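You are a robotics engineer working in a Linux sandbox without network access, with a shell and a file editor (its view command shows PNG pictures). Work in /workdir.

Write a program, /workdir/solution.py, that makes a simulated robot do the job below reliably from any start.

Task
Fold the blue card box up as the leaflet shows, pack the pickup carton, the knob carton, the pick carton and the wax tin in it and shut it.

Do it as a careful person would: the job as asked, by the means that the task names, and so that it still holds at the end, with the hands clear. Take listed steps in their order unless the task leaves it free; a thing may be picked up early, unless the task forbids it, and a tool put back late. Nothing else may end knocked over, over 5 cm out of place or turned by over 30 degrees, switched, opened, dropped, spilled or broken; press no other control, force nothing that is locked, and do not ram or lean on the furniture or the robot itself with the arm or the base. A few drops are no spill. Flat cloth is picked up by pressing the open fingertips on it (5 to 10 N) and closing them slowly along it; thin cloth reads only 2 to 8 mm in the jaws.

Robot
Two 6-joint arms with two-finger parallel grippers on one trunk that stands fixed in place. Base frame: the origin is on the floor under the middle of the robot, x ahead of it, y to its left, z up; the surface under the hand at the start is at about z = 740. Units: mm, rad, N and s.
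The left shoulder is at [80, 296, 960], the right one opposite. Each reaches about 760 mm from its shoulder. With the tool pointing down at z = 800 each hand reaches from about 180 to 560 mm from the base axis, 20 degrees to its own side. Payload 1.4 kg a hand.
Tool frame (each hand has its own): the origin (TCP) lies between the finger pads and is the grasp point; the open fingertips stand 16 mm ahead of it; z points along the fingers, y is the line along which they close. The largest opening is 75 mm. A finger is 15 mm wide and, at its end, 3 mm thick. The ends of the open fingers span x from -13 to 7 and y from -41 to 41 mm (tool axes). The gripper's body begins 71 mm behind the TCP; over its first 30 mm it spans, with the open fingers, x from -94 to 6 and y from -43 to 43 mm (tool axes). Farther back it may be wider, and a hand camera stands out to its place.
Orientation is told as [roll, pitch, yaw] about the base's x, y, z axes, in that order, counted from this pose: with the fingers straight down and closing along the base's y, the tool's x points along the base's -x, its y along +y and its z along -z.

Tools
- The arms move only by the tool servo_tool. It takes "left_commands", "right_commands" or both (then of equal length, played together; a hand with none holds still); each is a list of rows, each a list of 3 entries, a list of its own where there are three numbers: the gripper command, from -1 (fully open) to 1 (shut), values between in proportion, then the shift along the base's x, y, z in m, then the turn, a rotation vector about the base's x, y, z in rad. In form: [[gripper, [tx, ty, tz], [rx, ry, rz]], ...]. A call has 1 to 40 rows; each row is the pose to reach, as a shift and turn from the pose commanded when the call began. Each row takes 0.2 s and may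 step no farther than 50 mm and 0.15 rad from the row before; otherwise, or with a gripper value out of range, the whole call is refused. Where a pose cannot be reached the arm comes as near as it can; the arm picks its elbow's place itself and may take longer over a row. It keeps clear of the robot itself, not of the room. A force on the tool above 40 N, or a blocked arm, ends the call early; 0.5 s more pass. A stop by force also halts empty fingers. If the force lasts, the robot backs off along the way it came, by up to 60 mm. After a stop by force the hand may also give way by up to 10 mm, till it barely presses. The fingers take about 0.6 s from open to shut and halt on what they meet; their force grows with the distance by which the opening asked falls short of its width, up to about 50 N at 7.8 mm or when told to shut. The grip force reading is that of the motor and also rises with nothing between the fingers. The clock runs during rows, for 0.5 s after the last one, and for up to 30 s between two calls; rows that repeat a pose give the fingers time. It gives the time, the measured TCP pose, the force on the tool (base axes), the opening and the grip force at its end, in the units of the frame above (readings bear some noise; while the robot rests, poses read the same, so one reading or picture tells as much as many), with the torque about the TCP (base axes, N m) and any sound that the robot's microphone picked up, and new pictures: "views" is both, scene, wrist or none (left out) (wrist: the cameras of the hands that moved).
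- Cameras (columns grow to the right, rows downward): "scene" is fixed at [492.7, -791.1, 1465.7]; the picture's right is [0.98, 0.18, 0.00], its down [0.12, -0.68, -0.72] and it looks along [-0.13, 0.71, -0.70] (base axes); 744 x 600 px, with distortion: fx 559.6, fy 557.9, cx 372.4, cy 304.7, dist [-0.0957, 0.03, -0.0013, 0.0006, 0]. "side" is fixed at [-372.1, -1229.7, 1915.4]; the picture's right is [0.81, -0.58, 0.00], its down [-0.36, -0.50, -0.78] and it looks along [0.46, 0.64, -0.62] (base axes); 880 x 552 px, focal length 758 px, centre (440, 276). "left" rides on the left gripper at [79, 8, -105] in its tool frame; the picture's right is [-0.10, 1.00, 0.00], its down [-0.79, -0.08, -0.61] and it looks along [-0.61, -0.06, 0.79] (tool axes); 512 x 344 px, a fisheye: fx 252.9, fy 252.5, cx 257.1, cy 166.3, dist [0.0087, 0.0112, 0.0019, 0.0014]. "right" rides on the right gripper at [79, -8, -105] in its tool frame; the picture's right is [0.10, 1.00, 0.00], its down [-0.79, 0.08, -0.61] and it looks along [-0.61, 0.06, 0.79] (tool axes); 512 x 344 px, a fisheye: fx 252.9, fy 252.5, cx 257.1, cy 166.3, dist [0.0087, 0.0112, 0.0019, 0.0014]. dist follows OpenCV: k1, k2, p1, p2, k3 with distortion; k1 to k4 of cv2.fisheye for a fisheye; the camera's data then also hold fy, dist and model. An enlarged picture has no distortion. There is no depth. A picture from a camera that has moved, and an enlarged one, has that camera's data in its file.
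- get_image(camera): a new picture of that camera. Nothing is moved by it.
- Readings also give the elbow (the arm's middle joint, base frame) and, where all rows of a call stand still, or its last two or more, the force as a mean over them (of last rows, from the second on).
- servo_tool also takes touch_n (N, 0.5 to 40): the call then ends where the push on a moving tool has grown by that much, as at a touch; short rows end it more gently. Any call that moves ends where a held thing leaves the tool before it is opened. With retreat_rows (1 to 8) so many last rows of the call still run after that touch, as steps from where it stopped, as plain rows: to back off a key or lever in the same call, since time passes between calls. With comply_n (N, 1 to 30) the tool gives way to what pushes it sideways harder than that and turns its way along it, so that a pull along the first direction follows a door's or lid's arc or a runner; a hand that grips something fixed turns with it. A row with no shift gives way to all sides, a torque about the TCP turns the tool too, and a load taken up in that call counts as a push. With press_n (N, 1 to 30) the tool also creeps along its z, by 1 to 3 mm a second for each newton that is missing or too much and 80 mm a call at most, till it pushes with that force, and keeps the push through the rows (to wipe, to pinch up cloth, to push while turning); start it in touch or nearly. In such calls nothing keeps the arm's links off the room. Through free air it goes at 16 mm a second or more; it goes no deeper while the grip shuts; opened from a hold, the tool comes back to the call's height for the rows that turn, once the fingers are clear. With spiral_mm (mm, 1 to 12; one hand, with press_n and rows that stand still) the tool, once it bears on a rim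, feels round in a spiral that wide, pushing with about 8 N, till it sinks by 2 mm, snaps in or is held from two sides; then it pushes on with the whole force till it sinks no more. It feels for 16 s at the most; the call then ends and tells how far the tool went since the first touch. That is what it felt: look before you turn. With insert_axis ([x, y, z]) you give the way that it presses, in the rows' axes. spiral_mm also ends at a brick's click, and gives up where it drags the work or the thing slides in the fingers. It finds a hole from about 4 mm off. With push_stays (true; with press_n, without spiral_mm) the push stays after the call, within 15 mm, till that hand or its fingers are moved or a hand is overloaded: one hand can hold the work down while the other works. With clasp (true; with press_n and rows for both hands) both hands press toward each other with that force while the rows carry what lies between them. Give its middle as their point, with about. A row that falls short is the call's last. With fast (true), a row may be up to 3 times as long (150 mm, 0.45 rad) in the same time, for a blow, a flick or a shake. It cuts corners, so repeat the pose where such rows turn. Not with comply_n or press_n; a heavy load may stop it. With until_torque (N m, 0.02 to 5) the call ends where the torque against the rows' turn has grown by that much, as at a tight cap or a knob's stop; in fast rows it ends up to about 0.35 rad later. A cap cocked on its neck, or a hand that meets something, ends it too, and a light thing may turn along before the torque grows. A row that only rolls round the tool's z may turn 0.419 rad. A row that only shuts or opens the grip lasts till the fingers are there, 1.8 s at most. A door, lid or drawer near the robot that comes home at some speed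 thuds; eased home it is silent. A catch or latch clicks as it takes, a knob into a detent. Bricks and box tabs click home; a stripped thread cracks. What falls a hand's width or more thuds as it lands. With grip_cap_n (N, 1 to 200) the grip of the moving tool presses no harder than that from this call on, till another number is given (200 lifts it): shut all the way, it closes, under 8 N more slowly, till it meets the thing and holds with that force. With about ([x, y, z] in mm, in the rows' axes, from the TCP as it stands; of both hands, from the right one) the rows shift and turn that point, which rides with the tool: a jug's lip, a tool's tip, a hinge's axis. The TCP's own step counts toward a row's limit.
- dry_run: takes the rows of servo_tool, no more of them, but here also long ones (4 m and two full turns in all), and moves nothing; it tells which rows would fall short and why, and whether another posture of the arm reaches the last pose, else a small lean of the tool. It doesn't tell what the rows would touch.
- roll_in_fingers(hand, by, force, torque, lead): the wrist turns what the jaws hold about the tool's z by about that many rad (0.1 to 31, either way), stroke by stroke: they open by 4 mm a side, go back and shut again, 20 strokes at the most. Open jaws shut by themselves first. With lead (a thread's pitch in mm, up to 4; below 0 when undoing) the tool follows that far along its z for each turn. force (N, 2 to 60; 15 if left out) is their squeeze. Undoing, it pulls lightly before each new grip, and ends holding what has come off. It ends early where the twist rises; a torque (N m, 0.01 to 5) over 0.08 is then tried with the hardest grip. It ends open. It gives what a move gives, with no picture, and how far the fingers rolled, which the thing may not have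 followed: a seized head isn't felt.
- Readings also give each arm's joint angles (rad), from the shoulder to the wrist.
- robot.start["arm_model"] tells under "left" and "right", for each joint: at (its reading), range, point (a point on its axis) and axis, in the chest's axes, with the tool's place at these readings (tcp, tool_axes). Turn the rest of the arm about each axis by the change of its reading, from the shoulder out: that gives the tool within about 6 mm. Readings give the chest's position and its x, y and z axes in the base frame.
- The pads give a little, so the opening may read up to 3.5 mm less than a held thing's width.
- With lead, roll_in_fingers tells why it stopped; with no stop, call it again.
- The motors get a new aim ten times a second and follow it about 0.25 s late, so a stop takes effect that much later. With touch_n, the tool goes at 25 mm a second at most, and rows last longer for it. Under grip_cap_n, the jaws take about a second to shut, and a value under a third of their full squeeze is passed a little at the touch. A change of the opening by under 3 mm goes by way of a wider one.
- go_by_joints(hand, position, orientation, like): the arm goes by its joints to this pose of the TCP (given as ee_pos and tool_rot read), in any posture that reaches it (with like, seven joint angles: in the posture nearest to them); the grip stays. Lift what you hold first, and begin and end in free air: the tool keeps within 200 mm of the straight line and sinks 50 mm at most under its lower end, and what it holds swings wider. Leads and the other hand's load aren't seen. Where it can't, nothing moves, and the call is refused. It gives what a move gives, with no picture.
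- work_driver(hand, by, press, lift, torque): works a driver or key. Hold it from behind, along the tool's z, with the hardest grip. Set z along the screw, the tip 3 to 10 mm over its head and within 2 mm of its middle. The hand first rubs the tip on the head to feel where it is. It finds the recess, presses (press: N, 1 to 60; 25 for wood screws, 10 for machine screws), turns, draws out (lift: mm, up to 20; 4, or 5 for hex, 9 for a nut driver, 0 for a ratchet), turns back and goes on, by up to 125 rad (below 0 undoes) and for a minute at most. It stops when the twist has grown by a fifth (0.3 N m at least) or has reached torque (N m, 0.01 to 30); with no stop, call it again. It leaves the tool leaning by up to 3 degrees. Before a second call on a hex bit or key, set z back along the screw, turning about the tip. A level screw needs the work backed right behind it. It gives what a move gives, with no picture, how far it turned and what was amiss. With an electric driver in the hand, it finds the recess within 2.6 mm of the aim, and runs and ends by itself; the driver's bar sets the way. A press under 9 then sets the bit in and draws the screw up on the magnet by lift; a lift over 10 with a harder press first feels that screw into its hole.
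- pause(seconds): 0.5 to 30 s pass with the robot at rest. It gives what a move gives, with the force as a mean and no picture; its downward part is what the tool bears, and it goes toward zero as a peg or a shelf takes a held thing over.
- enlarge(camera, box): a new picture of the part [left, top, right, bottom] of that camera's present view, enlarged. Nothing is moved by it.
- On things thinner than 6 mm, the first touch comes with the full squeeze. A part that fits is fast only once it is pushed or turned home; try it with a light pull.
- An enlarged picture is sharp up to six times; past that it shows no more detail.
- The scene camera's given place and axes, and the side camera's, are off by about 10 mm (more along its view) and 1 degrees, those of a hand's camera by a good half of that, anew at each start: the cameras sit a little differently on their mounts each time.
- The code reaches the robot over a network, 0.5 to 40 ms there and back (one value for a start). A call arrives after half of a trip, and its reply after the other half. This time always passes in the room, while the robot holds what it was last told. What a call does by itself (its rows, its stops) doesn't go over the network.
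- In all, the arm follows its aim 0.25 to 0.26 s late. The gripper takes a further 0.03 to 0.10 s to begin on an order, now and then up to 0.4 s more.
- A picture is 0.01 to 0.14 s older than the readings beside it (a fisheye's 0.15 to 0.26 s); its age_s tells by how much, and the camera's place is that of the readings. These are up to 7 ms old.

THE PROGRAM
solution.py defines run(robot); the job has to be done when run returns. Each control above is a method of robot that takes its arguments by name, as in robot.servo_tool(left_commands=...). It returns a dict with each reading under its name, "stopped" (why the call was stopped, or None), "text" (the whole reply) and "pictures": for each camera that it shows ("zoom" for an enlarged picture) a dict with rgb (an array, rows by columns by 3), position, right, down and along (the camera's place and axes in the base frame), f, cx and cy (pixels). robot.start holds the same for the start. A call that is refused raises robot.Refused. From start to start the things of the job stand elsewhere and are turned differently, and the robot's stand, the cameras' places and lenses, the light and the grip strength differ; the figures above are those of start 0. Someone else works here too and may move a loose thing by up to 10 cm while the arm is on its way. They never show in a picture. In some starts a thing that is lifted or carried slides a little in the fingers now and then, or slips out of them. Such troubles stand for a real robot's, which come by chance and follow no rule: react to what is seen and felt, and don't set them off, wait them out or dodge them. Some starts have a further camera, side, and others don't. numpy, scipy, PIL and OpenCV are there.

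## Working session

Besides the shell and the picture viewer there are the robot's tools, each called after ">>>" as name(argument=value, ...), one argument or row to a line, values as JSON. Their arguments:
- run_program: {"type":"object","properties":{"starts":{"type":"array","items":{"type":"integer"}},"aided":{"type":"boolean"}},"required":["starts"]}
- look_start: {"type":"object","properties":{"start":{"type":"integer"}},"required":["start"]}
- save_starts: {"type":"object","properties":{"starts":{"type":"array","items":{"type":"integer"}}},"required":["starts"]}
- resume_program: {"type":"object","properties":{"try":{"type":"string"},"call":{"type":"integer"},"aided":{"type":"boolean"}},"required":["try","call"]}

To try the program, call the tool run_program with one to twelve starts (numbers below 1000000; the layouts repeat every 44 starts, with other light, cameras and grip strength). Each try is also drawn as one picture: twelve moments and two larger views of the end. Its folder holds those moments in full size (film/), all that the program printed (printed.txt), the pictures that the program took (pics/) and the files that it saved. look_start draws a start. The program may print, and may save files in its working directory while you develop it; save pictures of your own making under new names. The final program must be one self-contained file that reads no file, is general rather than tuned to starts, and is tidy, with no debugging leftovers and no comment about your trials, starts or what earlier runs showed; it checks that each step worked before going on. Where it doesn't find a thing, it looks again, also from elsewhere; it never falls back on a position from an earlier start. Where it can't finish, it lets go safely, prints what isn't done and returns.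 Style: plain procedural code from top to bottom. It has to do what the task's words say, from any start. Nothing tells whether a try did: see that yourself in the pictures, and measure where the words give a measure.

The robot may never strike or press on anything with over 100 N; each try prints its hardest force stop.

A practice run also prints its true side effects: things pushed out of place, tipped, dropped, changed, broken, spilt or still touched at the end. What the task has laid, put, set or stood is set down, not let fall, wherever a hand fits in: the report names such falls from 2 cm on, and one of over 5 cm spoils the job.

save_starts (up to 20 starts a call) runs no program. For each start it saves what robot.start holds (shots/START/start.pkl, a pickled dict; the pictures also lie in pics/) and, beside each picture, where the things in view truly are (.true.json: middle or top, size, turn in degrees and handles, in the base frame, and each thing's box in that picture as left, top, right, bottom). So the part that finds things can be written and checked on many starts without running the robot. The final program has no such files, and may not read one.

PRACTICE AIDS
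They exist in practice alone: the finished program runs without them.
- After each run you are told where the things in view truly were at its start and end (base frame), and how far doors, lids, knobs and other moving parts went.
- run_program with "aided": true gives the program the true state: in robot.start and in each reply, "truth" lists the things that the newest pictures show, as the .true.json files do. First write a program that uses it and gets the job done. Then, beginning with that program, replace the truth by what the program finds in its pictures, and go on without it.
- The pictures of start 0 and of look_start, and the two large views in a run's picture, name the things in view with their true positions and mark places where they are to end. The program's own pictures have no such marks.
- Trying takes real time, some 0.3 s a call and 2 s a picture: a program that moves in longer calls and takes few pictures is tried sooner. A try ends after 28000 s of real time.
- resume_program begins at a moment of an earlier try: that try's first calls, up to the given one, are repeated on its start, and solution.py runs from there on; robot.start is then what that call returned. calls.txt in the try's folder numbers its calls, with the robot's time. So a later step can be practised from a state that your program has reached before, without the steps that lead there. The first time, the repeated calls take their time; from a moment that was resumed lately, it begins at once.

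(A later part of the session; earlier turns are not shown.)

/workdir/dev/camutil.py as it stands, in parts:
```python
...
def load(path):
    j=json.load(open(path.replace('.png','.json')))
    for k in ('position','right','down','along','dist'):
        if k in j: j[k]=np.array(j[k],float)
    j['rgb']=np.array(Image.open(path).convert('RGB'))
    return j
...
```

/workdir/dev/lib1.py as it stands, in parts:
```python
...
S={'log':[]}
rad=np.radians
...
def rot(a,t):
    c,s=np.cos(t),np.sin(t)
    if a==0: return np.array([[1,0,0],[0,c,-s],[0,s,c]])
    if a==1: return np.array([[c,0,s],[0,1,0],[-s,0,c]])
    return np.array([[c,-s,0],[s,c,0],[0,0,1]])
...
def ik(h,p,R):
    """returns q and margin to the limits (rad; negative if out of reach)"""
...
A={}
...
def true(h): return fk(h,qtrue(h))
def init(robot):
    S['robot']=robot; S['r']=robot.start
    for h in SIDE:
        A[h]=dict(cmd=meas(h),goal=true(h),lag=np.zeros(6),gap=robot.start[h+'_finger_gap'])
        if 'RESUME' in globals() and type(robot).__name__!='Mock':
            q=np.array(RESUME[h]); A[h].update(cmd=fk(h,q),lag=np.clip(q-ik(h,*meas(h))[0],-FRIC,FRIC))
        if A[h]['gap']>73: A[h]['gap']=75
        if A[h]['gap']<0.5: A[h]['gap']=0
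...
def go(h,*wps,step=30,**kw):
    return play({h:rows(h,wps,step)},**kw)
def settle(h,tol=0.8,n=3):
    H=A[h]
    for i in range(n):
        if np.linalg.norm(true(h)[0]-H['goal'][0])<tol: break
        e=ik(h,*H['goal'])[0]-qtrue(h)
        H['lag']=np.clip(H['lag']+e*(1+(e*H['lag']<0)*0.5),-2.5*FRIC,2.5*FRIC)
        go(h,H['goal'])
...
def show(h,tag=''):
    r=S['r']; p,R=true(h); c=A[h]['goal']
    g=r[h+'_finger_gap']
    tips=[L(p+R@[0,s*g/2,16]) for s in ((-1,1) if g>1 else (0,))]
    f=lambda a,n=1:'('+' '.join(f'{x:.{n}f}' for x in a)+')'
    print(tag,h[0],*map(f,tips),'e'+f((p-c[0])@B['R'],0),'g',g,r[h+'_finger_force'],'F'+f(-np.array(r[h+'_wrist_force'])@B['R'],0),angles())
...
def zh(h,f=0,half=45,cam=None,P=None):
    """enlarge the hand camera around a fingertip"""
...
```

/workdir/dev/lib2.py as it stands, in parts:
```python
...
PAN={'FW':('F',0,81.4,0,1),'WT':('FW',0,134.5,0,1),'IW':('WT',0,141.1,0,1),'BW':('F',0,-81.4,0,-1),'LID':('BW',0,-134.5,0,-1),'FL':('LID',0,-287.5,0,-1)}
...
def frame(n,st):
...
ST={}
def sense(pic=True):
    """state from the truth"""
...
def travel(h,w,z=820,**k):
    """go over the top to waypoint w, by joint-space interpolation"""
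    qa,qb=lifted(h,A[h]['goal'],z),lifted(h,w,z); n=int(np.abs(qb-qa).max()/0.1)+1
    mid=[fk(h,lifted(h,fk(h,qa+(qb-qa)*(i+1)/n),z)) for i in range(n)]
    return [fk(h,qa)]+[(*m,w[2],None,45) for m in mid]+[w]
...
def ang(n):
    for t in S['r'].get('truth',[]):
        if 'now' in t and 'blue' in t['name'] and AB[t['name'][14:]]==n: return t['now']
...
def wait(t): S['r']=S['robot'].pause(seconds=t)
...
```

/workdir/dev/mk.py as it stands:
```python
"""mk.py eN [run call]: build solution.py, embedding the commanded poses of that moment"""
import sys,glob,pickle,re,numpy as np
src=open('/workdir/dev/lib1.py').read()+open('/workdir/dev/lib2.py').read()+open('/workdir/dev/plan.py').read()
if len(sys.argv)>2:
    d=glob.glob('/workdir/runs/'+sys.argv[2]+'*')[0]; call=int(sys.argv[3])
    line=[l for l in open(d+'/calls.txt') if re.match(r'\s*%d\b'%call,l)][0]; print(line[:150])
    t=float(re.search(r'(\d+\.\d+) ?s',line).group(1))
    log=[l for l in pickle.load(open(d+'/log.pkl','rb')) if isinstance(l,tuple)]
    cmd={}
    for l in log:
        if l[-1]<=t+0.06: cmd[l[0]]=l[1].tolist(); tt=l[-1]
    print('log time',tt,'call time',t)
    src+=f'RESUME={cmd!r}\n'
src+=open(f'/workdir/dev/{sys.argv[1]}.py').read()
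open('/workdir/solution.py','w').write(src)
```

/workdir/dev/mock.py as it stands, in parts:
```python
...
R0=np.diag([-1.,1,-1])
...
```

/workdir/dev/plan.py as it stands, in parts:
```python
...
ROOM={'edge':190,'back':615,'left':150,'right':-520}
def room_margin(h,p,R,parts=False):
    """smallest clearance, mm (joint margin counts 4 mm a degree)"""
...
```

>>> resume_program(
  try="runs/032_start0",
  call=20,
  aided=true,
)

```text
start 0: the program ran to its end; ended at 76 s after 29 calls; force stops 0; side effects: none; picture: runs/036_start0/film.png
truly, at the start (base frame, mm): blue card box middle [354.0, -99.0, 741.0], turned -155.0 degrees; pickup carton middle [388.0, 181.0, 753.0], turned -76.0 degrees; blue card box inside top [355.0, -100.0, 743.0], turned -155.0 degrees; knob carton middle [244.0, 146.0, 752.0], turned -35.0 degrees; pick carton middle [293.0, 256.0, 749.0], turned 123.0 degrees; wax tin middle [518.0, 220.0, 749.0], turned 92.0 degrees; blue card box right front ear middle [192.0, -56.0, 741.0], turned to -0.0 degrees (shut 90.0, open 0.0); blue card box right side middle [238.0, -153.0, 741.0], turned to -0.0 degrees (shut 90.0, open 0.0); blue card box front wall middle [308.0, -1.0, 741.0], turned to -0.0 degrees (shut 90.0, open 0.0); blue card box wall top middle [295.0, 26.0, 741.0], turned to 0.0 degrees (shut 90.0, open 0.0); new roller middle [338.0, 360.0, 758.0], turned -70.0 degrees; blue card box inner wall middle [283.0, 53.0, 741.0], turned to 0.0 degrees (shut 90.0, open 0.0); blue card box right back ear middle [284.0, -250.0, 741.0], turned to 0.0 degrees (shut 90.0, open 0.0); blue card box back wall middle [400.0, -196.0, 741.0], turned to -0.0 degrees (shut 90.0, open 0.0); crank middle [353.0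, 485.0, 805.0], turned -90.0 degrees; blue card box left front ear middle [424.0, 53.0, 741.0], turned to -0.0 degrees (shut 90.0, open 0.0)
truly, at the end (base frame, mm): blue card box middle [374.0, -148.0, 742.0], turned 172.0 degrees; pickup carton middle [388.0, 181.0, 753.0], turned -76.0 degrees; blue card box inside top [374.0, -150.0, 743.0], turned 172.0 degrees; knob carton middle [244.0, 146.0, 752.0], turned -35.0 degrees; pick carton middle [293.0, 256.0, 749.0], turned 123.0 degrees; wax tin middle [518.0, 220.0, 749.0], turned 92.0 degrees; blue card box left back ear middle [461.0, -269.0, 768.0], turned to 3.4 degrees (shut 90.0, open 0.0); blue card box left lid wing middle [460.0, -377.0, 742.0], turned to 0.1 degrees (shut 90.0, open 0.0); blue card box lid middle [344.0, -357.0, 742.0], turned to -0.1 degrees (shut 90.0, open 0.0); blue card box back wall middle [358.0, -255.0, 742.0], turned to 0.2 degrees (shut 90.0, open 0.0); blue card box left side middle [478.0, -163.0, 768.0], turned to 81.9 degrees (shut 90.0, open 0.0); blue card box lid flap middle [330.0, -455.0, 741.0], turned to 0.0 degrees (shut 90.0, open 0.0); blue card box right lid wing middle [227.0, -344.0, 742.0], turned to 0.1 degrees (shut 90.0, open 0.0); blue card box right back ear middle [232.0, -236.0, 742.0], turned to 1.3 degrees (shut 90.0, open 0.0); tailpiece nut middle [333.0, -559.0, 747.0], turned -90.0 degrees; blue card box left front ear middle [494.0, -57.0, 768.0], turned to -1.0 degrees (shut 90.0, open 0.0)
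truly, parts that move: blue card box right front ear turns from 90 (shut) to 0 (open) degrees: -0 at the start, -0 to -0 on the way, -0 at the end; blue card box right side turns from 90 (shut) to 0 (open) degrees: -0 at the start, -0 to 0.3 on the way, 0.3 at the end; blue card box front wall turns from 90 (shut) to 0 (open) degrees: -0 at the start, -0.3 to 0.2 on the way, -0.3 at the end; blue card box wall top turns from 90 (shut) to 0 (open) degrees: 0 at the start, 0 to 0 on the way, -0 at the end; blue card box inner wall turns from 90 (shut) to 0 (open) degrees: 0 at the start, 0 to 0 on the way, 0 at the end; blue card box right back ear turns from 90 (shut) to 0 (open) degrees: 0 at the start, 0 to 4.3 on the way, 1.3 at the end; blue card box back wall turns from 90 (shut) to 0 (open) degrees: -0 at the start, -0.2 to 4.5 on the way, 0.2 at the end; blue card box left front ear turns from 90 (shut) to 0 (open) degrees: -0 at the start, -10.4 to 0.3 on the way, -1 at the end
ST x=354 y=-99 th=25 BE+=21
ST x=307 y=-152 th=-20 BE+=25
20 r (117.1 -98.2 30.9) (116.6 -96.6 32.2) e(-0 -1 1) g 2.1 50.0 F(-6 2 -4) | box[1. 7. 1.] 0 t0 BE+48.6 S+18.3
(array([-8.,  4., -2.]), array([-0.8, -1.9, -1.2])) [0.2, 0.22, 0.15]
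40 r (104.8 -98.0 36.3) (103.9 -96.4 37.3) e(-2 -1 3) g 2.1 50.3 F(-5 4 -4) | box[2. 7. 1.] -1 t0 BE+48.8 S+37.8
(array([-5.,  4., -5.]), array([-0.3, -1.3, -0.9])) [0.2, 0.22, 0.19]
55 r (95.1 -98.1 37.4) (94.0 -96.5 38.3) e(-3 -1 4) g 2.1 50.1 F(-2 5 -8) | box[2. 7. 2.] -1 t0 BE+48.6 S+52.6
(array([ -2.,   6., -12.]), array([ 0.1, -1.3, -0.9])) [0.12, 0.26, 0.19]
ST x=294 y=-130 th=-22 BE+=24 S+=27
C r (112.8 -103.4 18.2) (111.9 -102.5 19.9) e(-1 1 -2) g 2.1 49.8 F(2 0 -2) | BE+23.5 S+26.6
60 r (103.5 -102.6 19.6) (101.7 -102.2 20.7) e(-4 3 -1) g 2.2 49.5 F(-3 -0 -1) | box[-3.  8.  1.] -2 t0 BE+7.4 S+57.7
(array([-10.,   1.,   1.]), array([-1.2, -2.9, -2. ])) [0.2, 0.17, -0.03]
90 r (93.6 -103.6 22.5) (91.4 -103.6 22.5) e(-9 2 2) g 2.2 50.1 F(-2 4 -6) | box[-7. -1.  2.] 1 t0 S+87.4
(array([-1.,  1., -4.]), array([-0.1, -0.9, -0.4])) [0.14, 0.29, 0.04]
120 r (90.9 -103.0 20.6) (89.1 -103.0 19.5) e(-2 3 2) g 2.1 49.7 F(1 2 -7) | box[ 2. -3.  1.] 2 t0 S+120.6
(array([ 1.,  3., -9.]), array([ 0.1, -0.7, -0.5])) [0.31, 0.19, 0.12]
143 r (84.4 -104.4 19.1) (82.5 -104.4 16.6) e(-3 1 4) g 3.1 49.3 F(2 4 -13) | box[6. 2. 6.] -1 t3 BE+-4.2 BW3.2 S+140.0 BE-3.0 FE+-4.2
(array([  1.,   2., -13.]), array([ 0.7, -1.9, -0.5])) [0.1, 1.25, 0.46]
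held r (84.6 -105.2 18.7) (83.0 -105.2 16.5) e(-2 1 4) g 2.7 49.8 F(2 -0 -12) | box[10.  3.  9.] -3 t5 BE+-5.8 BW4.5 S+140.9 BE-4.2 FE+-10.4
ST x=374 y=-148 th=-8 BE+=3 S+=82 BE-=1
```

```bash
cd /workdir; cat >> dev/lib2.py <<'E'
def hinge(n,st):
    """origin and axes (along hinge, outward, normal) of the unfolded panel n"""
    par,u,v,du,dv=PAN[n]; R,t=frame(par,st)
    return R@[u,v,0]+t,R@np.array([[dv,du,0],[-du,dv,0],[0,0,1.]])
def hway(H,p,lean,gap,f,flip,F=(0,0,0),ff=None,pitch=0,step=None):
    """tip of the outer (f=1) or inner (f=-1) finger at p in hinge axes; lean>0 tips the hand inward"""
    o,M=H; R=M@rot(0,rad(lean))@rot(1,rad(pitch))@rot(2,0 if flip>0 else np.pi)@R0; F=M@np.array(F,float); ff=f if ff is None else ff
    return (o+M@np.array(p,float)-R@[-3,f*flip*gap/2,16],R,gap,np.r_[F,np.cross(R@[-3,ff*flip*gap/2,16],F)],step)
def htip(h,H,f,flip):
    p,R=true(h); return (p+R@[-3,f*flip*S['r'][h+'_finger_gap']/2,16]-H[0])@H[1]
def roll(h,n,st,t,width,top=45,N=17,past=6,pitch=0,hold=0):
    H=hinge(n,st); g=75; e=width+3.5; a=-2.6; F=(0,0,-N)
    flip=max((1,-1),key=lambda k:min(ik(h,*hway(H,(t,e,0),l,g,1,k)[:2])[1] for l in (0,top)))
    def pr(t): r=S['r']; print(f"{t}:g{r[h+'_finger_gap']} f{r[h+'_finger_force']} o{htip(h,H,1,flip)[1:]} i{htip(h,H,-1,flip)[1:]} e{ang(n)}")
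    w=lambda p,a,g,f,**k:hway(H,p,a,g,f,flip,pitch=pitch,**k)
    g=min(75,width-past+3.4*6.4)
    go(h,*travel(h,w((t,e,40),a,g,1)),w((t,e,5.5),a,g,1)); settle(h)
    if ang(n) is None: zh(h,flip,40)
    go(h,w((t,e,-3),a,g,1,F=F,ff=0),step=3)
    for i,a in enumerate((-2.6,-2.1,-1.6,-1.1,-0.3,0.5)):
        g=width-past+3.4*(5-i); e=max(e-1.5,width)
        go(h,w((t,e,-3),a,g,1,F=F,ff=0))
        if i>3: pr(i)
    v=htip(h,H,-1,flip)[1]-3
    wp=lambda a,ff=-1: w((t,v+3*np.cos(rad(a)),3*np.sin(rad(a))-1.5),a,g,-1,F=F,ff=ff)
    go(h,*[wp(a+k,ff) for k,ff in((1,-.5),(2,-1),(5,-1),(9,-1))],step=3); a+=9; pr(round(a))
    while a<top:
        a=min(a+9,top); go(h,wp(a),step=3); pr(round(a))
    if hold: wait(hold)
    g=75
    go(h,wp(a),w((t,v,0),a,75,-1),w((t,v-10,40),a,75,-1),step=10); show(h,'open')
E
cat > dev/e12.py <<'E'
def run(robot):
    init(robot); h='right'; st=sense(False)
    roll(h,'S-',st,0,53.5,top=40,hold=3)
    st=sense()
    roll(h,'S+',st,0,53.5,top=45,hold=3)
    st=sense()
E
python3 dev/mk.py e12; python3 dev/mock.py | tail -3
```

```text
ST x=354 y=-99 th=25
mock ok 34 calls 53 s
tight (call: arms, body) {12: (99, -5)}
```

>>> run_program(
  starts=[0],
  aided=true,
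)

```text
start 0: the program ran to its end; ended at 63 s after 39 calls; force stops 0; side effects: none; picture: runs/037_start0/film.png
truly, at the start (base frame, mm): blue card box middle [354.0, -99.0, 741.0], turned -155.0 degrees; pickup carton middle [388.0, 181.0, 753.0], turned -76.0 degrees; blue card box inside top [355.0, -100.0, 743.0], turned -155.0 degrees; knob carton middle [244.0, 146.0, 752.0], turned -35.0 degrees; pick carton middle [293.0, 256.0, 749.0], turned 123.0 degrees; wax tin middle [518.0, 220.0, 749.0], turned 92.0 degrees; blue card box right front ear middle [192.0, -56.0, 741.0], turned to -0.0 degrees (shut 90.0, open 0.0); blue card box right side middle [238.0, -153.0, 741.0], turned to -0.0 degrees (shut 90.0, open 0.0); blue card box front wall middle [308.0, -1.0, 741.0], turned to -0.0 degrees (shut 90.0, open 0.0); blue card box wall top middle [295.0, 26.0, 741.0], turned to 0.0 degrees (shut 90.0, open 0.0); new roller middle [338.0, 360.0, 758.0], turned -70.0 degrees; blue card box inner wall middle [283.0, 53.0, 741.0], turned to 0.0 degrees (shut 90.0, open 0.0); blue card box right back ear middle [284.0, -250.0, 741.0], turned to 0.0 degrees (shut 90.0, open 0.0); blue card box back wall middle [400.0, -196.0, 741.0], turned to -0.0 degrees (shut 90.0, open 0.0); crank middle [353.0, 485.0, 805.0], turned -90.0 degrees; blue card box left front ear middle [424.0, 53.0, 741.0], turned to -0.0 degrees (shut 90.0, open 0.0)
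truly, at the end (base frame, mm): blue card box middle [361.0, -95.0, 742.0], turned -155.0 degrees; pickup carton middle [388.0, 181.0, 753.0], turned -76.0 degrees; blue card box inside top [362.0, -97.0, 743.0], turned -155.0 degrees; knob carton middle [244.0, 146.0, 752.0], turned -35.0 degrees; pick carton middle [293.0, 256.0, 749.0], turned 123.0 degrees; wax tin middle [518.0, 220.0, 749.0], turned 92.0 degrees; blue card box left side middle [478.0, -42.0, 742.0], turned to 0.1 degrees (shut 90.0, open 0.0); blue card box left back ear middle [522.0, -140.0, 742.0], turned to 0.2 degrees (shut 90.0, open 0.0); blue card box left front ear middle [433.0, 56.0, 742.0], turned to 0.1 degrees (shut 90.0, open 0.0); blue card box back wall middle [406.0, -194.0, 742.0], turned to -0.0 degrees (shut 90.0, open 0.0); blue card box front wall middle [316.0, 3.0, 742.0], turned to 0.4 degrees (shut 90.0, open 0.0); blue card box wall top middle [304.0, 30.0, 742.0], turned to -0.0 degrees (shut 90.0, open 0.0); blue card box inner wall middle [292.0, 57.0, 742.0], turned to -0.0 degrees (shut 90.0, open 0.0); blue card box left lid wing middle [557.0, -242.0, 742.0], turned to 0.0 degrees (shut 90.0, open 0.0); blue card box lid middle [449.0, -288.0, 741.0], turned to 0.0 degrees (shut 90.0, open 0.0); blue card box right side middle [246.0, -148.0, 750.0], turned to 19.4 degrees (shut 90.0, open 0.0)
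truly, parts that move: blue card box right front ear turns from 90 (shut) to 0 (open) degrees: -0 at the start, -0 to -0 on the way, 0 at the end; blue card box right side turns from 90 (shut) to 0 (open) degrees: -0 at the start, -0 to 42.4 on the way, 19.4 at the end; blue card box front wall turns from 90 (shut) to 0 (open) degrees: -0 at the start, -0 to 0.5 on the way, 0.4 at the end; blue card box wall top turns from 90 (shut) to 0 (open) degrees: 0 at the start, 0 to 0 on the way, -0 at the end; blue card box inner wall turns from 90 (shut) to 0 (open) degrees: 0 at the start, 0 to 0 on the way, -0 at the end; blue card box right back ear turns from 90 (shut) to 0 (open) degrees: 0 at the start, 0 to 0.2 on the way, 0.2 at the end; blue card box back wall turns from 90 (shut) to 0 (open) degrees: -0 at the start, -0 to 0.1 on the way, -0 at the end; blue card box left front ear turns from 90 (shut) to 0 (open) degrees: -0 at the start, -0 to 0.1 on the way, 0.1 at the end
ST x=354 y=-99 th=25
TEXT right hand out of reach, approached as far as the arm can: row 6 (row 6: the arm would meet the robot's body; short by 6.0 mm and 0.017 rad)
4:g54.0 f12.7 o[55.3 -1. ] i[ 1.3 -0.7] e2.9
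5:g49.6 f8.4 o[53.7 -0.6] i[ 4.1 -0.7] e3.3
10:g49.6 f8.1 o[52.5  7.5] i[ 3.6 -0.5] e12.3
18:g49.5 f14.7 o[49.7 15.2] i[ 2.7 -0.4] e21.3
28:g49.4 f14.1 o[45.6 22.2] i[ 1.6 -0.3] e30.2
36:g49.4 f14.1 o[40.9 28.4] i[ 0.8 -0.6] e39.0
40:g49.4 f14.0 o[39.1 30.4] i[ 0.9 -0.8] e42.4
open r (-145.8 3.8 91.4) (-87.7 4.1 44.0) e(4 1 2) g 75.0 0.0 F(4 -0 2) | box[7. 0. 2.] 0 t0 S-19.4
ST x=360 y=-96 th=25 S-=19
4:g51.4 f0.5 o[52.5 -3.9] i[ 1.1 -1.8] e0.2
5:g48.8 f5.8 o[51.7 -3. ] i[ 3.  -1.6] e1.4
10:g48.8 f6.1 o[50.2  6.1] i[ 1.8 -0.6] e10.3
18:g46.9 f0.0 o[45.9 12.6] i[ 0.9 -0.5] e0.0
28:g46.8 f0.0 o[41.2 19.8] i[-1.1 -0.2] e0.0
36:g46.6 f0.0 o[36.5 25.7] i[-2.3 -0.2] e0.0
45:g46.4 f0.0 o[31.3 30.5] i[-3.2 -0.5] e0.1
open r (148.6 -1.9 95.2) (94.9 -2.0 42.9) e(4 1 1) g 75.0 0.0 F(-3 -1 2) | box[1. 0. 2.] 0 t0 S-19.4
ST x=361 y=-95 th=25 S-=19
```

```bash
cd /workdir; cat > /tmp/s2.py <<'E'
import json,glob
exec(open('/workdir/dev/lib1.py').read()+open('/workdir/dev/lib2.py').read()+open('/workdir/dev/plan.py').read())
def info(k):
    T={}
    for f in glob.glob(f'/workdir/shots/{k}/pics/*.true.json'):
        for t in json.load(open(f))['things']: T[t['name']]=t
    return T
for k in range(20):
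    T=info(k); b=T['blue card box']; st=dict(x=b['centre'][0],y=b['centre'][1],th=(b['yaw']+360)%360-180)
    e=T['new roller']['centre'][0]-148 if 'new roller' in T else 0
    ROOM.update(edge=e,back=e+425 if e else 715)
    out=[]
    for h in ('right','left'):
      for n in ('S-','S+'):
        H=hinge(n,st); best=(-1,)
        for t in (-55,0,55):
          for pitch in (0,-15,15):
            for flip in (1,-1):
                Ls=np.arange(-3,56,4); w=[hway(H,(t,0,0),l,55,-1,flip,pitch=pitch) for l in Ls]
                m,_=room_margin(h,np.array([x[0] for x in w]),np.array([x[1] for x in w]))
                ok=np.cumprod(m>3); L_=Ls[ok.sum()-1] if ok[0] else 0
                if L_-abs(pitch)*0.3>best[0]: best=(L_-abs(pitch)*0.3,L_,t,pitch)
        out.append(f'{h[0]}{n}:{best[1]}({best[2]},{best[3]})' if best[0]>20 else '-')
    print(k,'e',round(e),{a:round(b) for a,b in st.items()},*out)
E
python3 /tmp/s2.py
```

```text
0 e 190 {'x': 354, 'y': -99, 'th': 25} rS-:49(-55,0) rS+:53(-55,0) lS-:45(-55,15) lS+:53(-55,0)
1 e 240 {'x': 471, 'y': -127, 'th': -40} rS-:53(-55,0) rS+:53(55,0) - -
2 e 0 {'x': 430, 'y': -201, 'th': -9} rS-:49(-55,0) rS+:53(-55,0) - -
3 e 0 {'x': 419, 'y': -141, 'th': 8} rS-:45(-55,0) rS+:53(0,0) lS-:41(55,15) -
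4 e 240 {'x': 425, 'y': -80, 'th': -18} rS-:49(-55,0) rS+:53(55,0) lS-:37(55,15) -
5 e 190 {'x': 376, 'y': -138, 'th': 25} rS-:49(-55,0) rS+:53(-55,0) lS-:53(0,15) lS+:53(-55,-15)
6 e 290 {'x': 441, 'y': -173, 'th': -15} rS-:53(-55,-15) rS+:53(0,0) - -
7 e 140 {'x': 296, 'y': -186, 'th': 6} - rS+:53(-55,0) - -
8 e 240 {'x': 444, 'y': -45, 'th': -1} rS-:45(-55,-15) rS+:53(55,15) lS-:37(55,15) -
9 e 240 {'x': 427, 'y': -130, 'th': 6} rS-:45(-55,0) rS+:53(0,0) lS-:37(55,15) -
10 e 0 {'x': 370, 'y': -212, 'th': 29} rS-:53(-55,0) rS+:53(-55,0) - -
11 e 240 {'x': 463, 'y': -170, 'th': -6} rS-:45(-55,0) rS+:53(0,15) - -
12 e 240 {'x': 479, 'y': -218, 'th': -34} rS-:53(-55,-15) rS+:53(55,0) - -
13 e 0 {'x': 428, 'y': -245, 'th': -10} rS-:49(-55,0) rS+:53(-55,0) - -
14 e 190 {'x': 347, 'y': -134, 'th': -32} rS-:53(55,0) rS+:53(-55,0) lS-:29(55,0) -
15 e 190 {'x': 378, 'y': -160, 'th': -4} rS-:53(-55,0) rS+:53(-55,0) lS-:37(55,15) -
16 e 240 {'x': 435, 'y': -133, 'th': -5} rS-:53(-55,-15) rS+:53(0,0) lS-:29(55,15) -
17 e 290 {'x': 513, 'y': -142, 'th': -13} rS-:45(-55,-15) - - -
18 e 240 {'x': 385, 'y': -188, 'th': -20} rS-:53(-55,0) rS+:53(-55,0) lS-:25(55,15) -
19 e 240 {'x': 464, 'y': -221, 'th': 15} rS-:41(-55,0) - - -
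```

```bash
cd /workdir; python3 - <<'E'
s=open('dev/lib2.py').read()
s=s[:s.index('def roll(h,n,st')]
s+='''WIDTH={'S':53.5,'W':45.9,'FL':44.5,'IW':50.9}
def hlean(h,H):
    z=true(h)[1][:,2]@H[1]; return np.degrees(np.arctan2(z[1],-z[2]))
def bestflip(h,H,t,top,pitch=0):
    return max((1,-1),key=lambda k:min(room_margin(h,*hway(H,(t,0,0),l,55,-1,k,pitch=pitch)[:2])[0] for l in (0,top)))
def report_tips(h,H,flip,n,t):
    r=S['r']; print(f"{t}:g{r[h+'_finger_gap']} f{r[h+'_finger_force']} l{hlean(h,H):.1f} o{htip(h,H,1,flip)[1:]} i{htip(h,H,-1,flip)[1:]} e{ang(n)}")
def lift_edge(h,n,st,t,top=40,N=17,past=6,pitch=0,hold=3,verbose=False):
    width=WIDTH[n.strip('+-')]; H=hinge(n,st); e=width+4; a=-2.6; F=(0,0,-N); flip=bestflip(h,H,t,top,pitch)
    pr=lambda t:report_tips(h,H,flip,n,t)
    w=lambda p,a,g,f,**k:hway(H,p,a,g,f,flip,pitch=pitch,**k)
    g=min(75,width-past+3.4*8)
    go(h,*travel(h,w((t,e,40),a,g,1)),w((t,e,5.5),a,g,1)); settle(h)
    if ang(n) is None: zh(h,flip,40)
    go(h,w((t,e,-3),a,g,1,F=F,ff=0),step=3)
    for i,(rise,ff) in enumerate(((0,0),(0,0),(0,-.3),(.4,-.6),(.8,-.8),(1.2,-1),(1.6,-1),(2,-1))):
        g=width-past+3.4*(7-i); e=max(e-1.5,width)
        if i==2: l0=hlean(h,H)+np.degrees(3/70)
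        if i>2: a+=np.clip(l0-np.degrees(3/g)+rise-hlean(h,H),-0.5,1.2)
        go(h,w((t,e,-3),a,g,1,F=F,ff=ff))
        if verbose or i>6: pr(i)
    v=htip(h,H,-1,flip)[1]-3
    wp=lambda a: w((t,v+3*np.cos(rad(a)),3*np.sin(rad(a))-1.5),a,g,-1,F=F)
    go(h,*[wp(k) for k in np.linspace(a,top,12)[1:]],step=3); pr(top)
    if hold: wait(hold)
    go(h,w((t,v+3,-1.5),top,75,-1,F=F),w((t,v,5),top,75,-1),step=10)
    return flip
def stroke(h,n,st,t,flip,target,top=40,N=15,pitch=0,hold=3):
    wd=WIDTH[n.strip('+-')]; H=hinge(n,st); s=st[n]; d=min(50,69-wd*np.cos(rad(s))); F=(0,0,-N); T=np.array([-d,1.5])
    pr=lambda t:report_tips(h,H,flip,n,t)
    w=lambda p,a,g,**k:hway(H,p,a,g,-1,flip,pitch=pitch,**k)
    def reach(y,l):
        y,l=rad(y),rad(l); E=np.array([wd*np.cos(y)+1.5*np.sin(y),wd*np.sin(y)-1.5*np.cos(y)])-T
        if y>l+np.pi/2: return (d*np.sin(y)+1.5*np.cos(y)+1.5)/np.sin(y-l),0
        return E@[np.cos(l),np.sin(l)],E@[-np.sin(l),np.cos(l)]
    go(h,w((t,-d,8),top/2,75),w((t,-d,8),-1,75),step=15); settle(h,1.5,2)
    go(h,w((t,-d,-1.5),-1,75,F=F),step=4)
    ls=np.linspace(-1,top,12)
    if s<37:
        D=reach(s,-1)[1]; ys=np.arange(s,120,.5)
        way=[(ys[np.argmin([abs(reach(y,l)[1]-D)+(y<l)*99+(y>l+45)*99 for y in ys])],l) for l in ls]; sq=3
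    else:
        way=[(y,-1) for y in np.arange(s,70,8)]+[(max(s,70)+l,l) for l in ls if max(s,70)+l<target]; sq=1
        end=min(target,90+top+(0 if d<42 else 40))
        way+=[(y,top) for y in np.linspace(way[-1][0],end,6)[1:]]
    gs=[min(75,reach(y,l)[0]-sq) for y,l in way]; held=gs[-1]; out=[]
    for g in gs[::-1]:
        if g>held+3.3: held=g
        out.append(held)
    gs=[g if g<71.5 else 75 for g in out[::-1]]
    go(h,*[w((t,-d,-1.5),l,g,F=(0,-2*(y>100),-N)) for (y,l),g in zip(way,gs)],step=6); pr(f'd{d:.0f} aim {way[-1][0]:.0f} g{gs[-1]:.1f}')
    wait(hold)
    go(h,w((t,-d,-1.5),top,75,F=F),w((t,-d,-1.5),top/2,75,F=F),w((t,-d,8),top/2,75),step=10)
def table_fold(h,n,t,want,top=40,pitch=0,verbose=False):
    st=dict(ST); flip=lift_edge(h,n,st,t,top,pitch=pitch,verbose=verbose)
    for i in range(5):
        st=sense(False)
        if type(S['robot']).__name__=='Mock': st[n]=ST[n]=(19,40,70,want,want)[i]
        if st[n]>want-3 or st[n]<8: break
        stroke(h,n,st,t,flip,want/0.62+9,top,pitch=pitch)
    p,R=A[h]['goal']; go(h,(p-60*R[:,2],R))
'''
open('dev/lib2.py','w').write(s)
E
cat > dev/e12.py <<'E'
def run(robot):
    init(robot); h='right'; st=sense(False)
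    table_fold(h,'S-',-30,80,verbose=True)
    st=sense()
    table_fold(h,'S+',0,80,verbose=True)
    st=sense()
E
python3 dev/mk.py e12; python3 dev/mock.py | tail -3
```

```text
ST x=354 y=-99 th=25 S-=80 S+=80
mock ok 64 calls 112 s
tight (call: arms, body) {12: (99, 8), 13: (99, 7), 14: (99, -12)}
```

```bash
cd /workdir; sed -i "s/'S-',-30,80/'S-',50,80/" dev/e12.py; python3 dev/mk.py e12; python3 dev/mock.py | tail -2; sed -i "s/'S-',50,80/'S-',-50,80/" dev/e12.py; python3 dev/mk.py e12; python3 dev/mock.py | tail -2
```

```text
mock ok 62 calls 110 s
tight (call: arms, body) {1: (99, 2), 2: (99, 9), 3: (99, 9), 4: (99, 9), 5: (99, -8), 6: (99, -8), 7: (99, -8), 8: (99, -11), 9: (99, -12), 10: (99, -12), 11: (99, -12), 12: (99, -12), 13: (99, -12), 14: (99, -17), 15: (99, 9), 17: (99, -8), 18: (99, 1), 21: (99, 0), 22: (99, 8)}
mock ok 64 calls 112 s
tight (call: arms, body) {14: (99, -11)}
```

>>> run_program(
  starts=[0],
  aided=true,
)

```text
start 0: the program ran to its end; ended at 191 s after 94 calls; force stops 1, the hardest at 40 N; side effects: none; picture: runs/038_start0/film.png
truly, at the start (base frame, mm): blue card box middle [354.0, -99.0, 741.0], turned -155.0 degrees; pickup carton middle [388.0, 181.0, 753.0], turned -76.0 degrees; blue card box inside top [355.0, -100.0, 743.0], turned -155.0 degrees; knob carton middle [244.0, 146.0, 752.0], turned -35.0 degrees; pick carton middle [293.0, 256.0, 749.0], turned 123.0 degrees; wax tin middle [518.0, 220.0, 749.0], turned 92.0 degrees; blue card box right front ear middle [192.0, -56.0, 741.0], turned to -0.0 degrees (shut 90.0, open 0.0); blue card box right side middle [238.0, -153.0, 741.0], turned to -0.0 degrees (shut 90.0, open 0.0); blue card box front wall middle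 [308.0, -1.0, 741.0], turned to -0.0 degrees (shut 90.0, open 0.0); blue card box wall top middle [295.0, 26.0, 741.0], turned to 0.0 degrees (shut 90.0, open 0.0); new roller middle [338.0, 360.0, 758.0], turned -70.0 degrees; blue card box inner wall middle [283.0, 53.0, 741.0], turned to 0.0 degrees (shut 90.0, open 0.0); blue card box right back ear middle [284.0, -250.0, 741.0], turned to 0.0 degrees (shut 90.0, open 0.0); blue card box back wall middle [400.0, -196.0, 741.0], turned to -0.0 degrees (shut 90.0, open 0.0); crank middle [353.0, 485.0, 805.0], turned -90.0 degrees; blue card box left front ear middle [424.0, 53.0, 741.0], turned to -0.0 degrees (shut 90.0, open 0.0)
truly, at the end (base frame, mm): blue card box middle [346.0, -111.0, 741.0], turned -153.0 degrees; pickup carton middle [388.0, 181.0, 753.0], turned -76.0 degrees; blue card box inside top [347.0, -113.0, 743.0], turned -153.0 degrees; knob carton middle [244.0, 146.0, 752.0], turned -35.0 degrees; pick carton middle [293.0, 256.0, 749.0], turned 123.0 degrees; wax tin middle [518.0, 220.0, 749.0], turned 92.0 degrees; blue card box left side middle [459.0, -53.0, 749.0], turned to 16.2 degrees (shut 90.0, open 0.0); blue card box left front ear middle [410.0, 42.0, 749.0], turned to 0.2 degrees (shut 90.0, open 0.0); blue card box left back ear middle [508.0, -149.0, 749.0], turned to 0.2 degrees (shut 90.0, open 0.0); blue card box front wall middle [297.0, -15.0, 742.0], turned to 0.2 degrees (shut 90.0, open 0.0); blue card box back wall middle [395.0, -208.0, 742.0], turned to 0.1 degrees (shut 90.0, open 0.0); blue card box wall top middle [283.0, 12.0, 742.0], turned to 0.0 degrees (shut 90.0, open 0.0); blue card box inner wall middle [270.0, 38.0, 742.0], turned to -0.0 degrees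 (shut 90.0, open 0.0); blue card box right side middle [233.0, -169.0, 751.0], turned to 20.7 degrees (shut 90.0, open 0.0); blue card box left lid wing middle [548.0, -249.0, 742.0], turned to 0.6 degrees (shut 90.0, open 0.0); blue card box lid middle [442.0, -299.0, 742.0], turned to -0.1 degrees (shut 90.0, open 0.0)
truly, parts that move: blue card box right front ear turns from 90 (shut) to 0 (open) degrees: -0 at the start, -0 to 0.2 on the way, 0.2 at the end; blue card box right side turns from 90 (shut) to 0 (open) degrees: -0 at the start, -0 to 42.3 on the way, 20.7 at the end; blue card box front wall turns from 90 (shut) to 0 (open) degrees: -0 at the start, -0 to 0.5 on the way, 0.2 at the end; blue card box wall top turns from 90 (shut) to 0 (open) degrees: 0 at the start, -0.1 to 0 on the way, 0 at the end; blue card box inner wall turns from 90 (shut) to 0 (open) degrees: 0 at the start, -0.1 to 0 on the way, -0 at the end; blue card box right back ear turns from 90 (shut) to 0 (open) degrees: 0 at the start, 0 to 0.6 on the way, 0.5 at the end; blue card box back wall turns from 90 (shut) to 0 (open) degrees: -0 at the start, -0 to 0.8 on the way, 0.1 at the end; blue card box left front ear turns from 90 (shut) to 0 (open) degrees: -0 at the start, -0 to 0.4 on the way, 0.2 at the end
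-0.1 -1.9] e0.2
5:g55.9 f8.2 l-1.6 o[58.9 -3.1] i[ 3.  -1.6] e0.7
6:g53.1 f10.4 l-1.3 o[58.5 -2.9] i[ 5.5 -1.7] e1.1
7:g49.4 f12.0 l-1.3 o[57.9 -2.6] i[ 8.5 -1.5] e1.5
40:g49.4 f10.9 l38.9 o[41.4 30.1] i[ 2.9 -0.9] e42.0
ST x=356 y=-98 th=25 S-=19
d18 aim 74 g55.3:g54.6 f0.0 l42.9 o[35.7 36.2] i[-4.3 -1. ] e19.7
ST x=358 y=-97 th=25 S-=20
d19 aim 75 g54.9:g54.1 f0.0 l42.7 o[34.5 35.8] i[-5.3 -0.9] e20.6
ST x=361 y=-96 th=25 S-=21
d19 aim 76 g54.6:g53.9 f0.0 l43.0 o[34.  35.9] i[-5.5 -0.9] e21.5
ST x=362 y=-96 th=25 S-=22
d19 aim 78 g54.1:g52.6 f0.0 l42.6 o[33.1 34.9] i[-5.6 -0.7] e21.0
ST x=367 y=-94 th=25 S-=21
d19 aim 77 g54.3:g53.2 f0.1 l43.0 o[33.7 35.4] i[-5.2 -1. ] e21.0
ST x=371 y=-93 th=25 S-=21
0:g71.2 f0.1 l-2.9 o[53.3 -5.7] i[-17.8  -2.1] e0.1
1:g68.0 f0.0 l-2.6 o[53.7 -5.7] i[-14.3  -2.6] e0.1
2:g64.5 f0.1 l-2.6 o[54.2 -5.3] i[-10.3  -2.4] e0.1
3:g61.3 f0.1 l-2.5 o[54.  -5.3] i[-7.3 -2.7] e0.1
4:g57.3 f0.0 l-2.6 o[53.3 -5.2] i[-3.9 -2.7] e0.3
5:g55.9 f7.6 l-2.3 o[53.3 -5.1] i[-2.5 -2.8] e0.4
6:g51.8 f5.2 l-1.9 o[52.4 -4.6] i[ 0.7 -2.9] e1.5
7:g51.6 f20.0 l-2.3 o[52.  -5.2] i[ 0.5 -3.1] e1.1
TEXT stopped in row 23 (right hand): the arm was blocked; the commanded pose is now the measured one
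STOP stopped in row 23 (right hand): the arm was blocked; the commanded pose is now the measured one
40:g47.5 f0.1 l40.3 o[37.4 36.3] i[1.1 5.6] e16.4
ST x=369 y=-94 th=25 S-=21 S+=15
d17 aim 68 g57.1:g56.2 f0.0 l39.4 o[23.5 35. ] i[-19.9  -0.6] e16.9
ST x=364 y=-98 th=26 S-=21 S+=17
TEXT stopped in row 3 (right hand): the force on the tool passed its limit at 40 N (the readings are from after the stop); the commanded pose is now the measured one
STOP stopped in row 3 (right hand): the force on the tool passed its limit at 40 N (the readings are from after the stop); the commanded pose is now the measured one
d18 aim 71 g56.1:g54.9 f0.0 l39.8 o[23.9 35. ] i[-18.3  -0.1] e17.0
ST x=362 y=-100 th=26 S-=21 S+=17
d18 aim 72 g56.1:g55.2 f0.0 l39.5 o[24.  35.2] i[-18.5   0. ] e17.0
ST x=357 y=-104 th=26 S-=21 S+=17
TEXT stopped in row 13 (right hand): the arm was blocked (hand on something outside); the commanded pose is now the measured one
STOP stopped in row 13 (right hand): the arm was blocked (hand on something outside); the commanded pose is now the measured one
d18 aim 71 g56.1:g55.6 f0.0 l42.1 o[32.  45.3] i[-9.2  8. ] e17.2
ST x=350 y=-109 th=27 S-=21 S+=17
d18 aim 72 g56.0:g55.2 f0.1 l39.6 o[23.5 34.2] i[-19.  -1.] e16.2
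ST x=346 y=-111 th=27 S-=21 S+=16
```

```bash
cd /workdir; head -12 runs/038_start0/printed.txt; cat runs/038_start0/calls.txt | sed -n '14,24p;52,60p' | cut -c1-160
```

```text
ST x=354 y=-99 th=25
0:g71.4 f0.0 l-1.9 o[61.3 -3.7] i[-10.   -1.4] e0.1
1:g68.2 f5.0 l-2.0 o[59.1 -3.7] i[-9.1 -1.4] e0.1
2:g66.5 f10.0 l-2.0 o[58.9 -3.7] i[-7.5 -1.4] e0.0
3:g63.4 f10.7 l-1.9 o[59.5 -3.6] i[-3.9 -1.5] e0.1
4:g59.4 f9.6 l-1.8 o[59.3 -3.7] i[-0.1 -1.9] e0.2
5:g55.9 f8.2 l-1.6 o[58.9 -3.1] i[ 3.  -1.6] e0.7
6:g53.1 f10.4 l-1.3 o[58.5 -2.9] i[ 5.5 -1.7] e1.1
7:g49.4 f12.0 l-1.3 o[57.9 -2.6] i[ 8.5 -1.5] e1.5
40:g49.4 f10.9 l38.9 o[41.4 30.1] i[ 2.9 -0.9] e42.0
ST x=356 y=-98 th=25 S-=19
d18 aim 74 g55.3:g54.6 f0.0 l42.9 o[35.7 36.2] i[-4.3 -1. ] e19.7
14 23.6 s servo_tool
15 27.1 s pause
16 29.2 s servo_tool
17 31.3 s servo_tool
18 32.9 s servo_tool
19 35.8 s servo_tool
20 39.4 s pause
21 42.1 s servo_tool
22 43.6 s servo_tool
23 45.2 s servo_tool
24 48.1 s servo_tool
52 103.3 s servo_tool
53 104.0 s servo_tool
54 105.2 s servo_tool
55 106.0 s servo_tool
56 107.2 s servo_tool
57 108.2 s servo_tool
58 113.8 s servo_tool
59 117.3 s pause
60 120.3 s servo_tool
```

View /workdir/runs/038_start0/film.png

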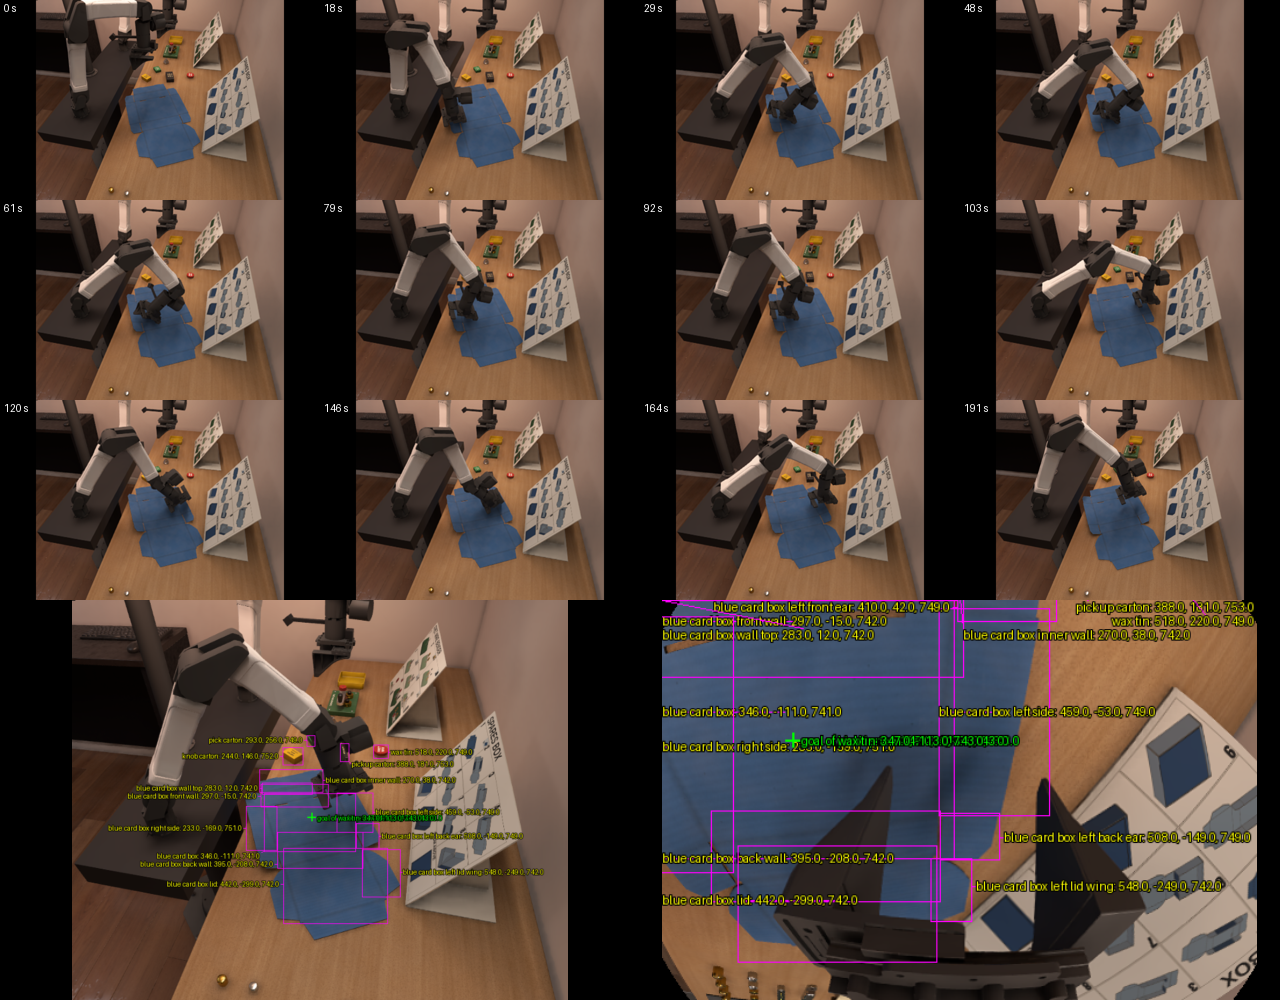

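```bash
cd /workdir; python3 - <<'E'
import pickle,numpy as np
np.set_printoptions(precision=1,suppress=True,linewidth=150)
L=[l for l in pickle.load(open('runs/038_start0/log.pkl','rb')) if l[0]=='right']
for l in L:
    if 96<l[-1]<132: print(round(l[-1],1),np.degrees(l[1]),np.degrees(l[1]-l[2]),l[3],l[5][:3].round(0))
E
```

```text
96.6 [26.5 65.9 53.7 63.6 88.1 92. ] [ 0.1  1.3 -0.1 -0.1 -0.3  0.4] [5.3, 2.6, 0.2] [0. 0. 0.]
97.4 [26.2 66.5 52.8 64.1 88.2 92.1] [-0.   1.1 -0.9  0.1 -0.2  0.2] [-7.6, -3.5, 1.2] [0. 0. 0.]
98.1 [26.1 66.2 52.4 64.2 88.3 91.8] [-0.2  0.6 -0.2  0.  -0.2 -0.1] [1.5, -1.4, -0.2] [0. 0. 0.]
98.8 [26.  65.6 53.4 64.1 88.3 91.5] [-0.   0.  -0.1  0.1  0.  -0.2] [-6.0, -2.1, 1.0] [0. 0. 0.]
100.6 [26.  72.4 57.  61.4 92.3 91.7] [-0.1  6.6  2.3 -1.3  3.4  0.1] [-6.7, -3.5, 18.9] [  0.   0. -17.]
101.3 [26.  72.5 56.7 61.5 92.3 91.7] [-0.1  6.5  2.3 -1.   3.4  0.1] [-4.7, -3.9, 18.4] [  0.   0. -17.]
102.5 [26.  72.5 56.4 61.6 92.3 91.7] [-0.2  6.4  2.4 -0.8  3.4  0. ] [-5.7, -3.7, 18.2] [  0.   0. -17.]
103.3 [26.  72.7 55.2 61.2 92.3 91.7] [-0.1  6.   2.4 -1.8  3.4  0. ] [1.2, 0.6, 17.0] [  0.   0. -17.]
104.0 [26.  73.2 53.9 61.4 92.4 91.7] [-0.1  6.1  1.8 -1.8  3.4  0. ] [-6.7, -3.1, 17.3] [  0.   0. -17.]
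105.2 [26.  73.6 53.1 61.3 92.4 91.7] [-0.1  5.9  2.1 -2.7  3.4 -0. ] [-6.7, -2.9, 16.1] [  0.   0. -17.]
106.0 [26.  73.4 53.5 59.7 92.4 91.6] [-0.   5.9  2.2 -3.8  3.6 -0.1] [-1.5, -1.6, 17.2] [  0.   0. -17.]
107.2 [26.  73.4 53.7 59.5 92.5 91.6] [-0.1  6.1  2.1 -3.5  3.6 -0.1] [5.9, 2.8, 17.7] [  0.   0. -17.]
108.2 [26.  73.9 52.7 60.2 92.5 91.6] [ 0.   6.1  2.  -3.6  3.6 -0. ] [-7.0, -4.4, 17.4] [  0.   0. -17.]
113.8 [ 27.1  44.1 124.9  -6.2  93.2  89.1] [ 0.4  5.6  4.  13.6  3.7 -3. ] [2.4, 0.6, 1.5] [  0.   0. -17.]
120.3 [ 26.9  37.1 119.1 -16.   90.4  91.4] [ 0.  -0.8  0.7  0.2  0.2 -0.6] [5.5, 2.6, -2.9] [0. 0. 0.]
122.4 [25.9 63.  58.4 60.2 88.2 91.4] [-0.3 -0.1 -0.3 -0.9 -1.  -0. ] [-2.5, -1.2, -0.2] [0. 0. 0.]
123.1 [25.9 61.8 58.7 58.6 87.6 91.8] [-0.3 -1.2  0.4 -2.1 -0.9  0.3] [-1.7, -0.8, -0.4] [0. 0. 0.]
123.9 [25.9 61.1 59.6 58.6 87.6 92. ] [-0.2 -2.   1.3 -2.  -0.9  0.5] [7.5, 4.6, -1.1] [0. 0. 0.]
125.8 [25.9 68.  62.2 53.7 91.3 92.1] [-0.2  4.2  3.7 -6.3  2.5  0.8] [-3.2, -1.9, 17.1] [  0.   0. -15.]
129.0 [ 27.2  41.1 128.8 -11.   92.9  89.7] [ 0.2  4.5  3.5 10.3  2.6 -2. ] [0.1, -2.5, 19.8] [  0.   0. -15.]
```

```bash
cd /workdir; python3 - <<'E'
s=open('dev/lib2.py').read()
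s=s.replace("wp=lambda a: w((t,v+3*np.cos(rad(a)),3*np.sin(rad(a))-1.5),a,g,-1,F=F)","wp=lambda a: w((t,v+3*np.cos(rad(a)),3*np.sin(rad(a))-1.5),a,g,-1,F=load(a,N))")
s=s.replace("go(h,w((t,v+3,-1.5),top,75,-1,F=F),w((t,v,5)","go(h,w((t,v+3,-1.5),top,75,-1,F=load(top,N)),w((t,v,5)")
s=s.replace("def lift_edge","def load(lean,N): return np.array([0,0,-min(N,5.5/max(0.1,np.sin(rad(lean))))])\ndef lift_edge")
s=s.replace("""    go(h,*[w((t,-d,-1.5),l,g,F=(0,-2*(y>100),-N)) for (y,l),g in zip(way,gs)],step=6); pr(f'd{d:.0f} aim {way[-1][0]:.0f} g{gs[-1]:.1f}')
""","""    for (y,l),g in zip(way,gs):
        go(h,w((t,-d,-1.5),l,g,F=load(l,N)),step=6); pr(f'd{d:.0f} aim {y:.0f} g{g:.1f}')
""")
s=s.replace("go(h,w((t,-d,-1.5),top,75,F=F),w((t,-d,-1.5),top/2,75,F=F)","go(h,w((t,-d,-1.5),top,75,F=load(top,N)),w((t,-d,-1.5),top/2,75,F=load(top,N))")
s=s.replace("go(h,w((t,-d,-1.5),-1,75,F=F),step=4)","pr('over'); go(h,w((t,-d,-1.5),-1,75,F=F),step=4); pr('down')")
open('dev/lib2.py','w').write(s)
E
cat > dev/e13.py <<'E'
def run(robot):
    init(robot); h='right'; st=sense(False); n='S-'
    if type(robot).__name__=='Mock': st[n]=19; go(h,*travel(h,hway(hinge(n,st),(-50,0,10),40,75,-1,1)))
    flip=bestflip(h,hinge(n,st),-50,40); print(flip)
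    stroke(h,n,st,-50,flip,138,40)
    sense(False)
E
python3 dev/mk.py e13 038 16; python3 dev/mock.py | tail -2
```

```text
16 29.2 s servo_tool

log time 29.2 call time 29.2
mock FAILED at call 2
tight (call: arms, body) {}
```

```bash
cd /workdir; sed -i 's/(-50,0,10),40,75,-1,1)/(-50,0,10),20,75,-1,-1)/' dev/e13.py; python3 dev/mk.py e13 038 16; python3 dev/mock.py | tail -4
```

```text
16 29.2 s servo_tool

log time 29.2 call time 29.2
d18 aim 74 g55.3:g55.33463973493643 f7 l35.3 o[7.9 3.5] i[-37.2 -28.4] e-0.0
ST x=354 y=-99 th=25
mock ok 16 calls 18 s
tight (call: arms, body) {}
```

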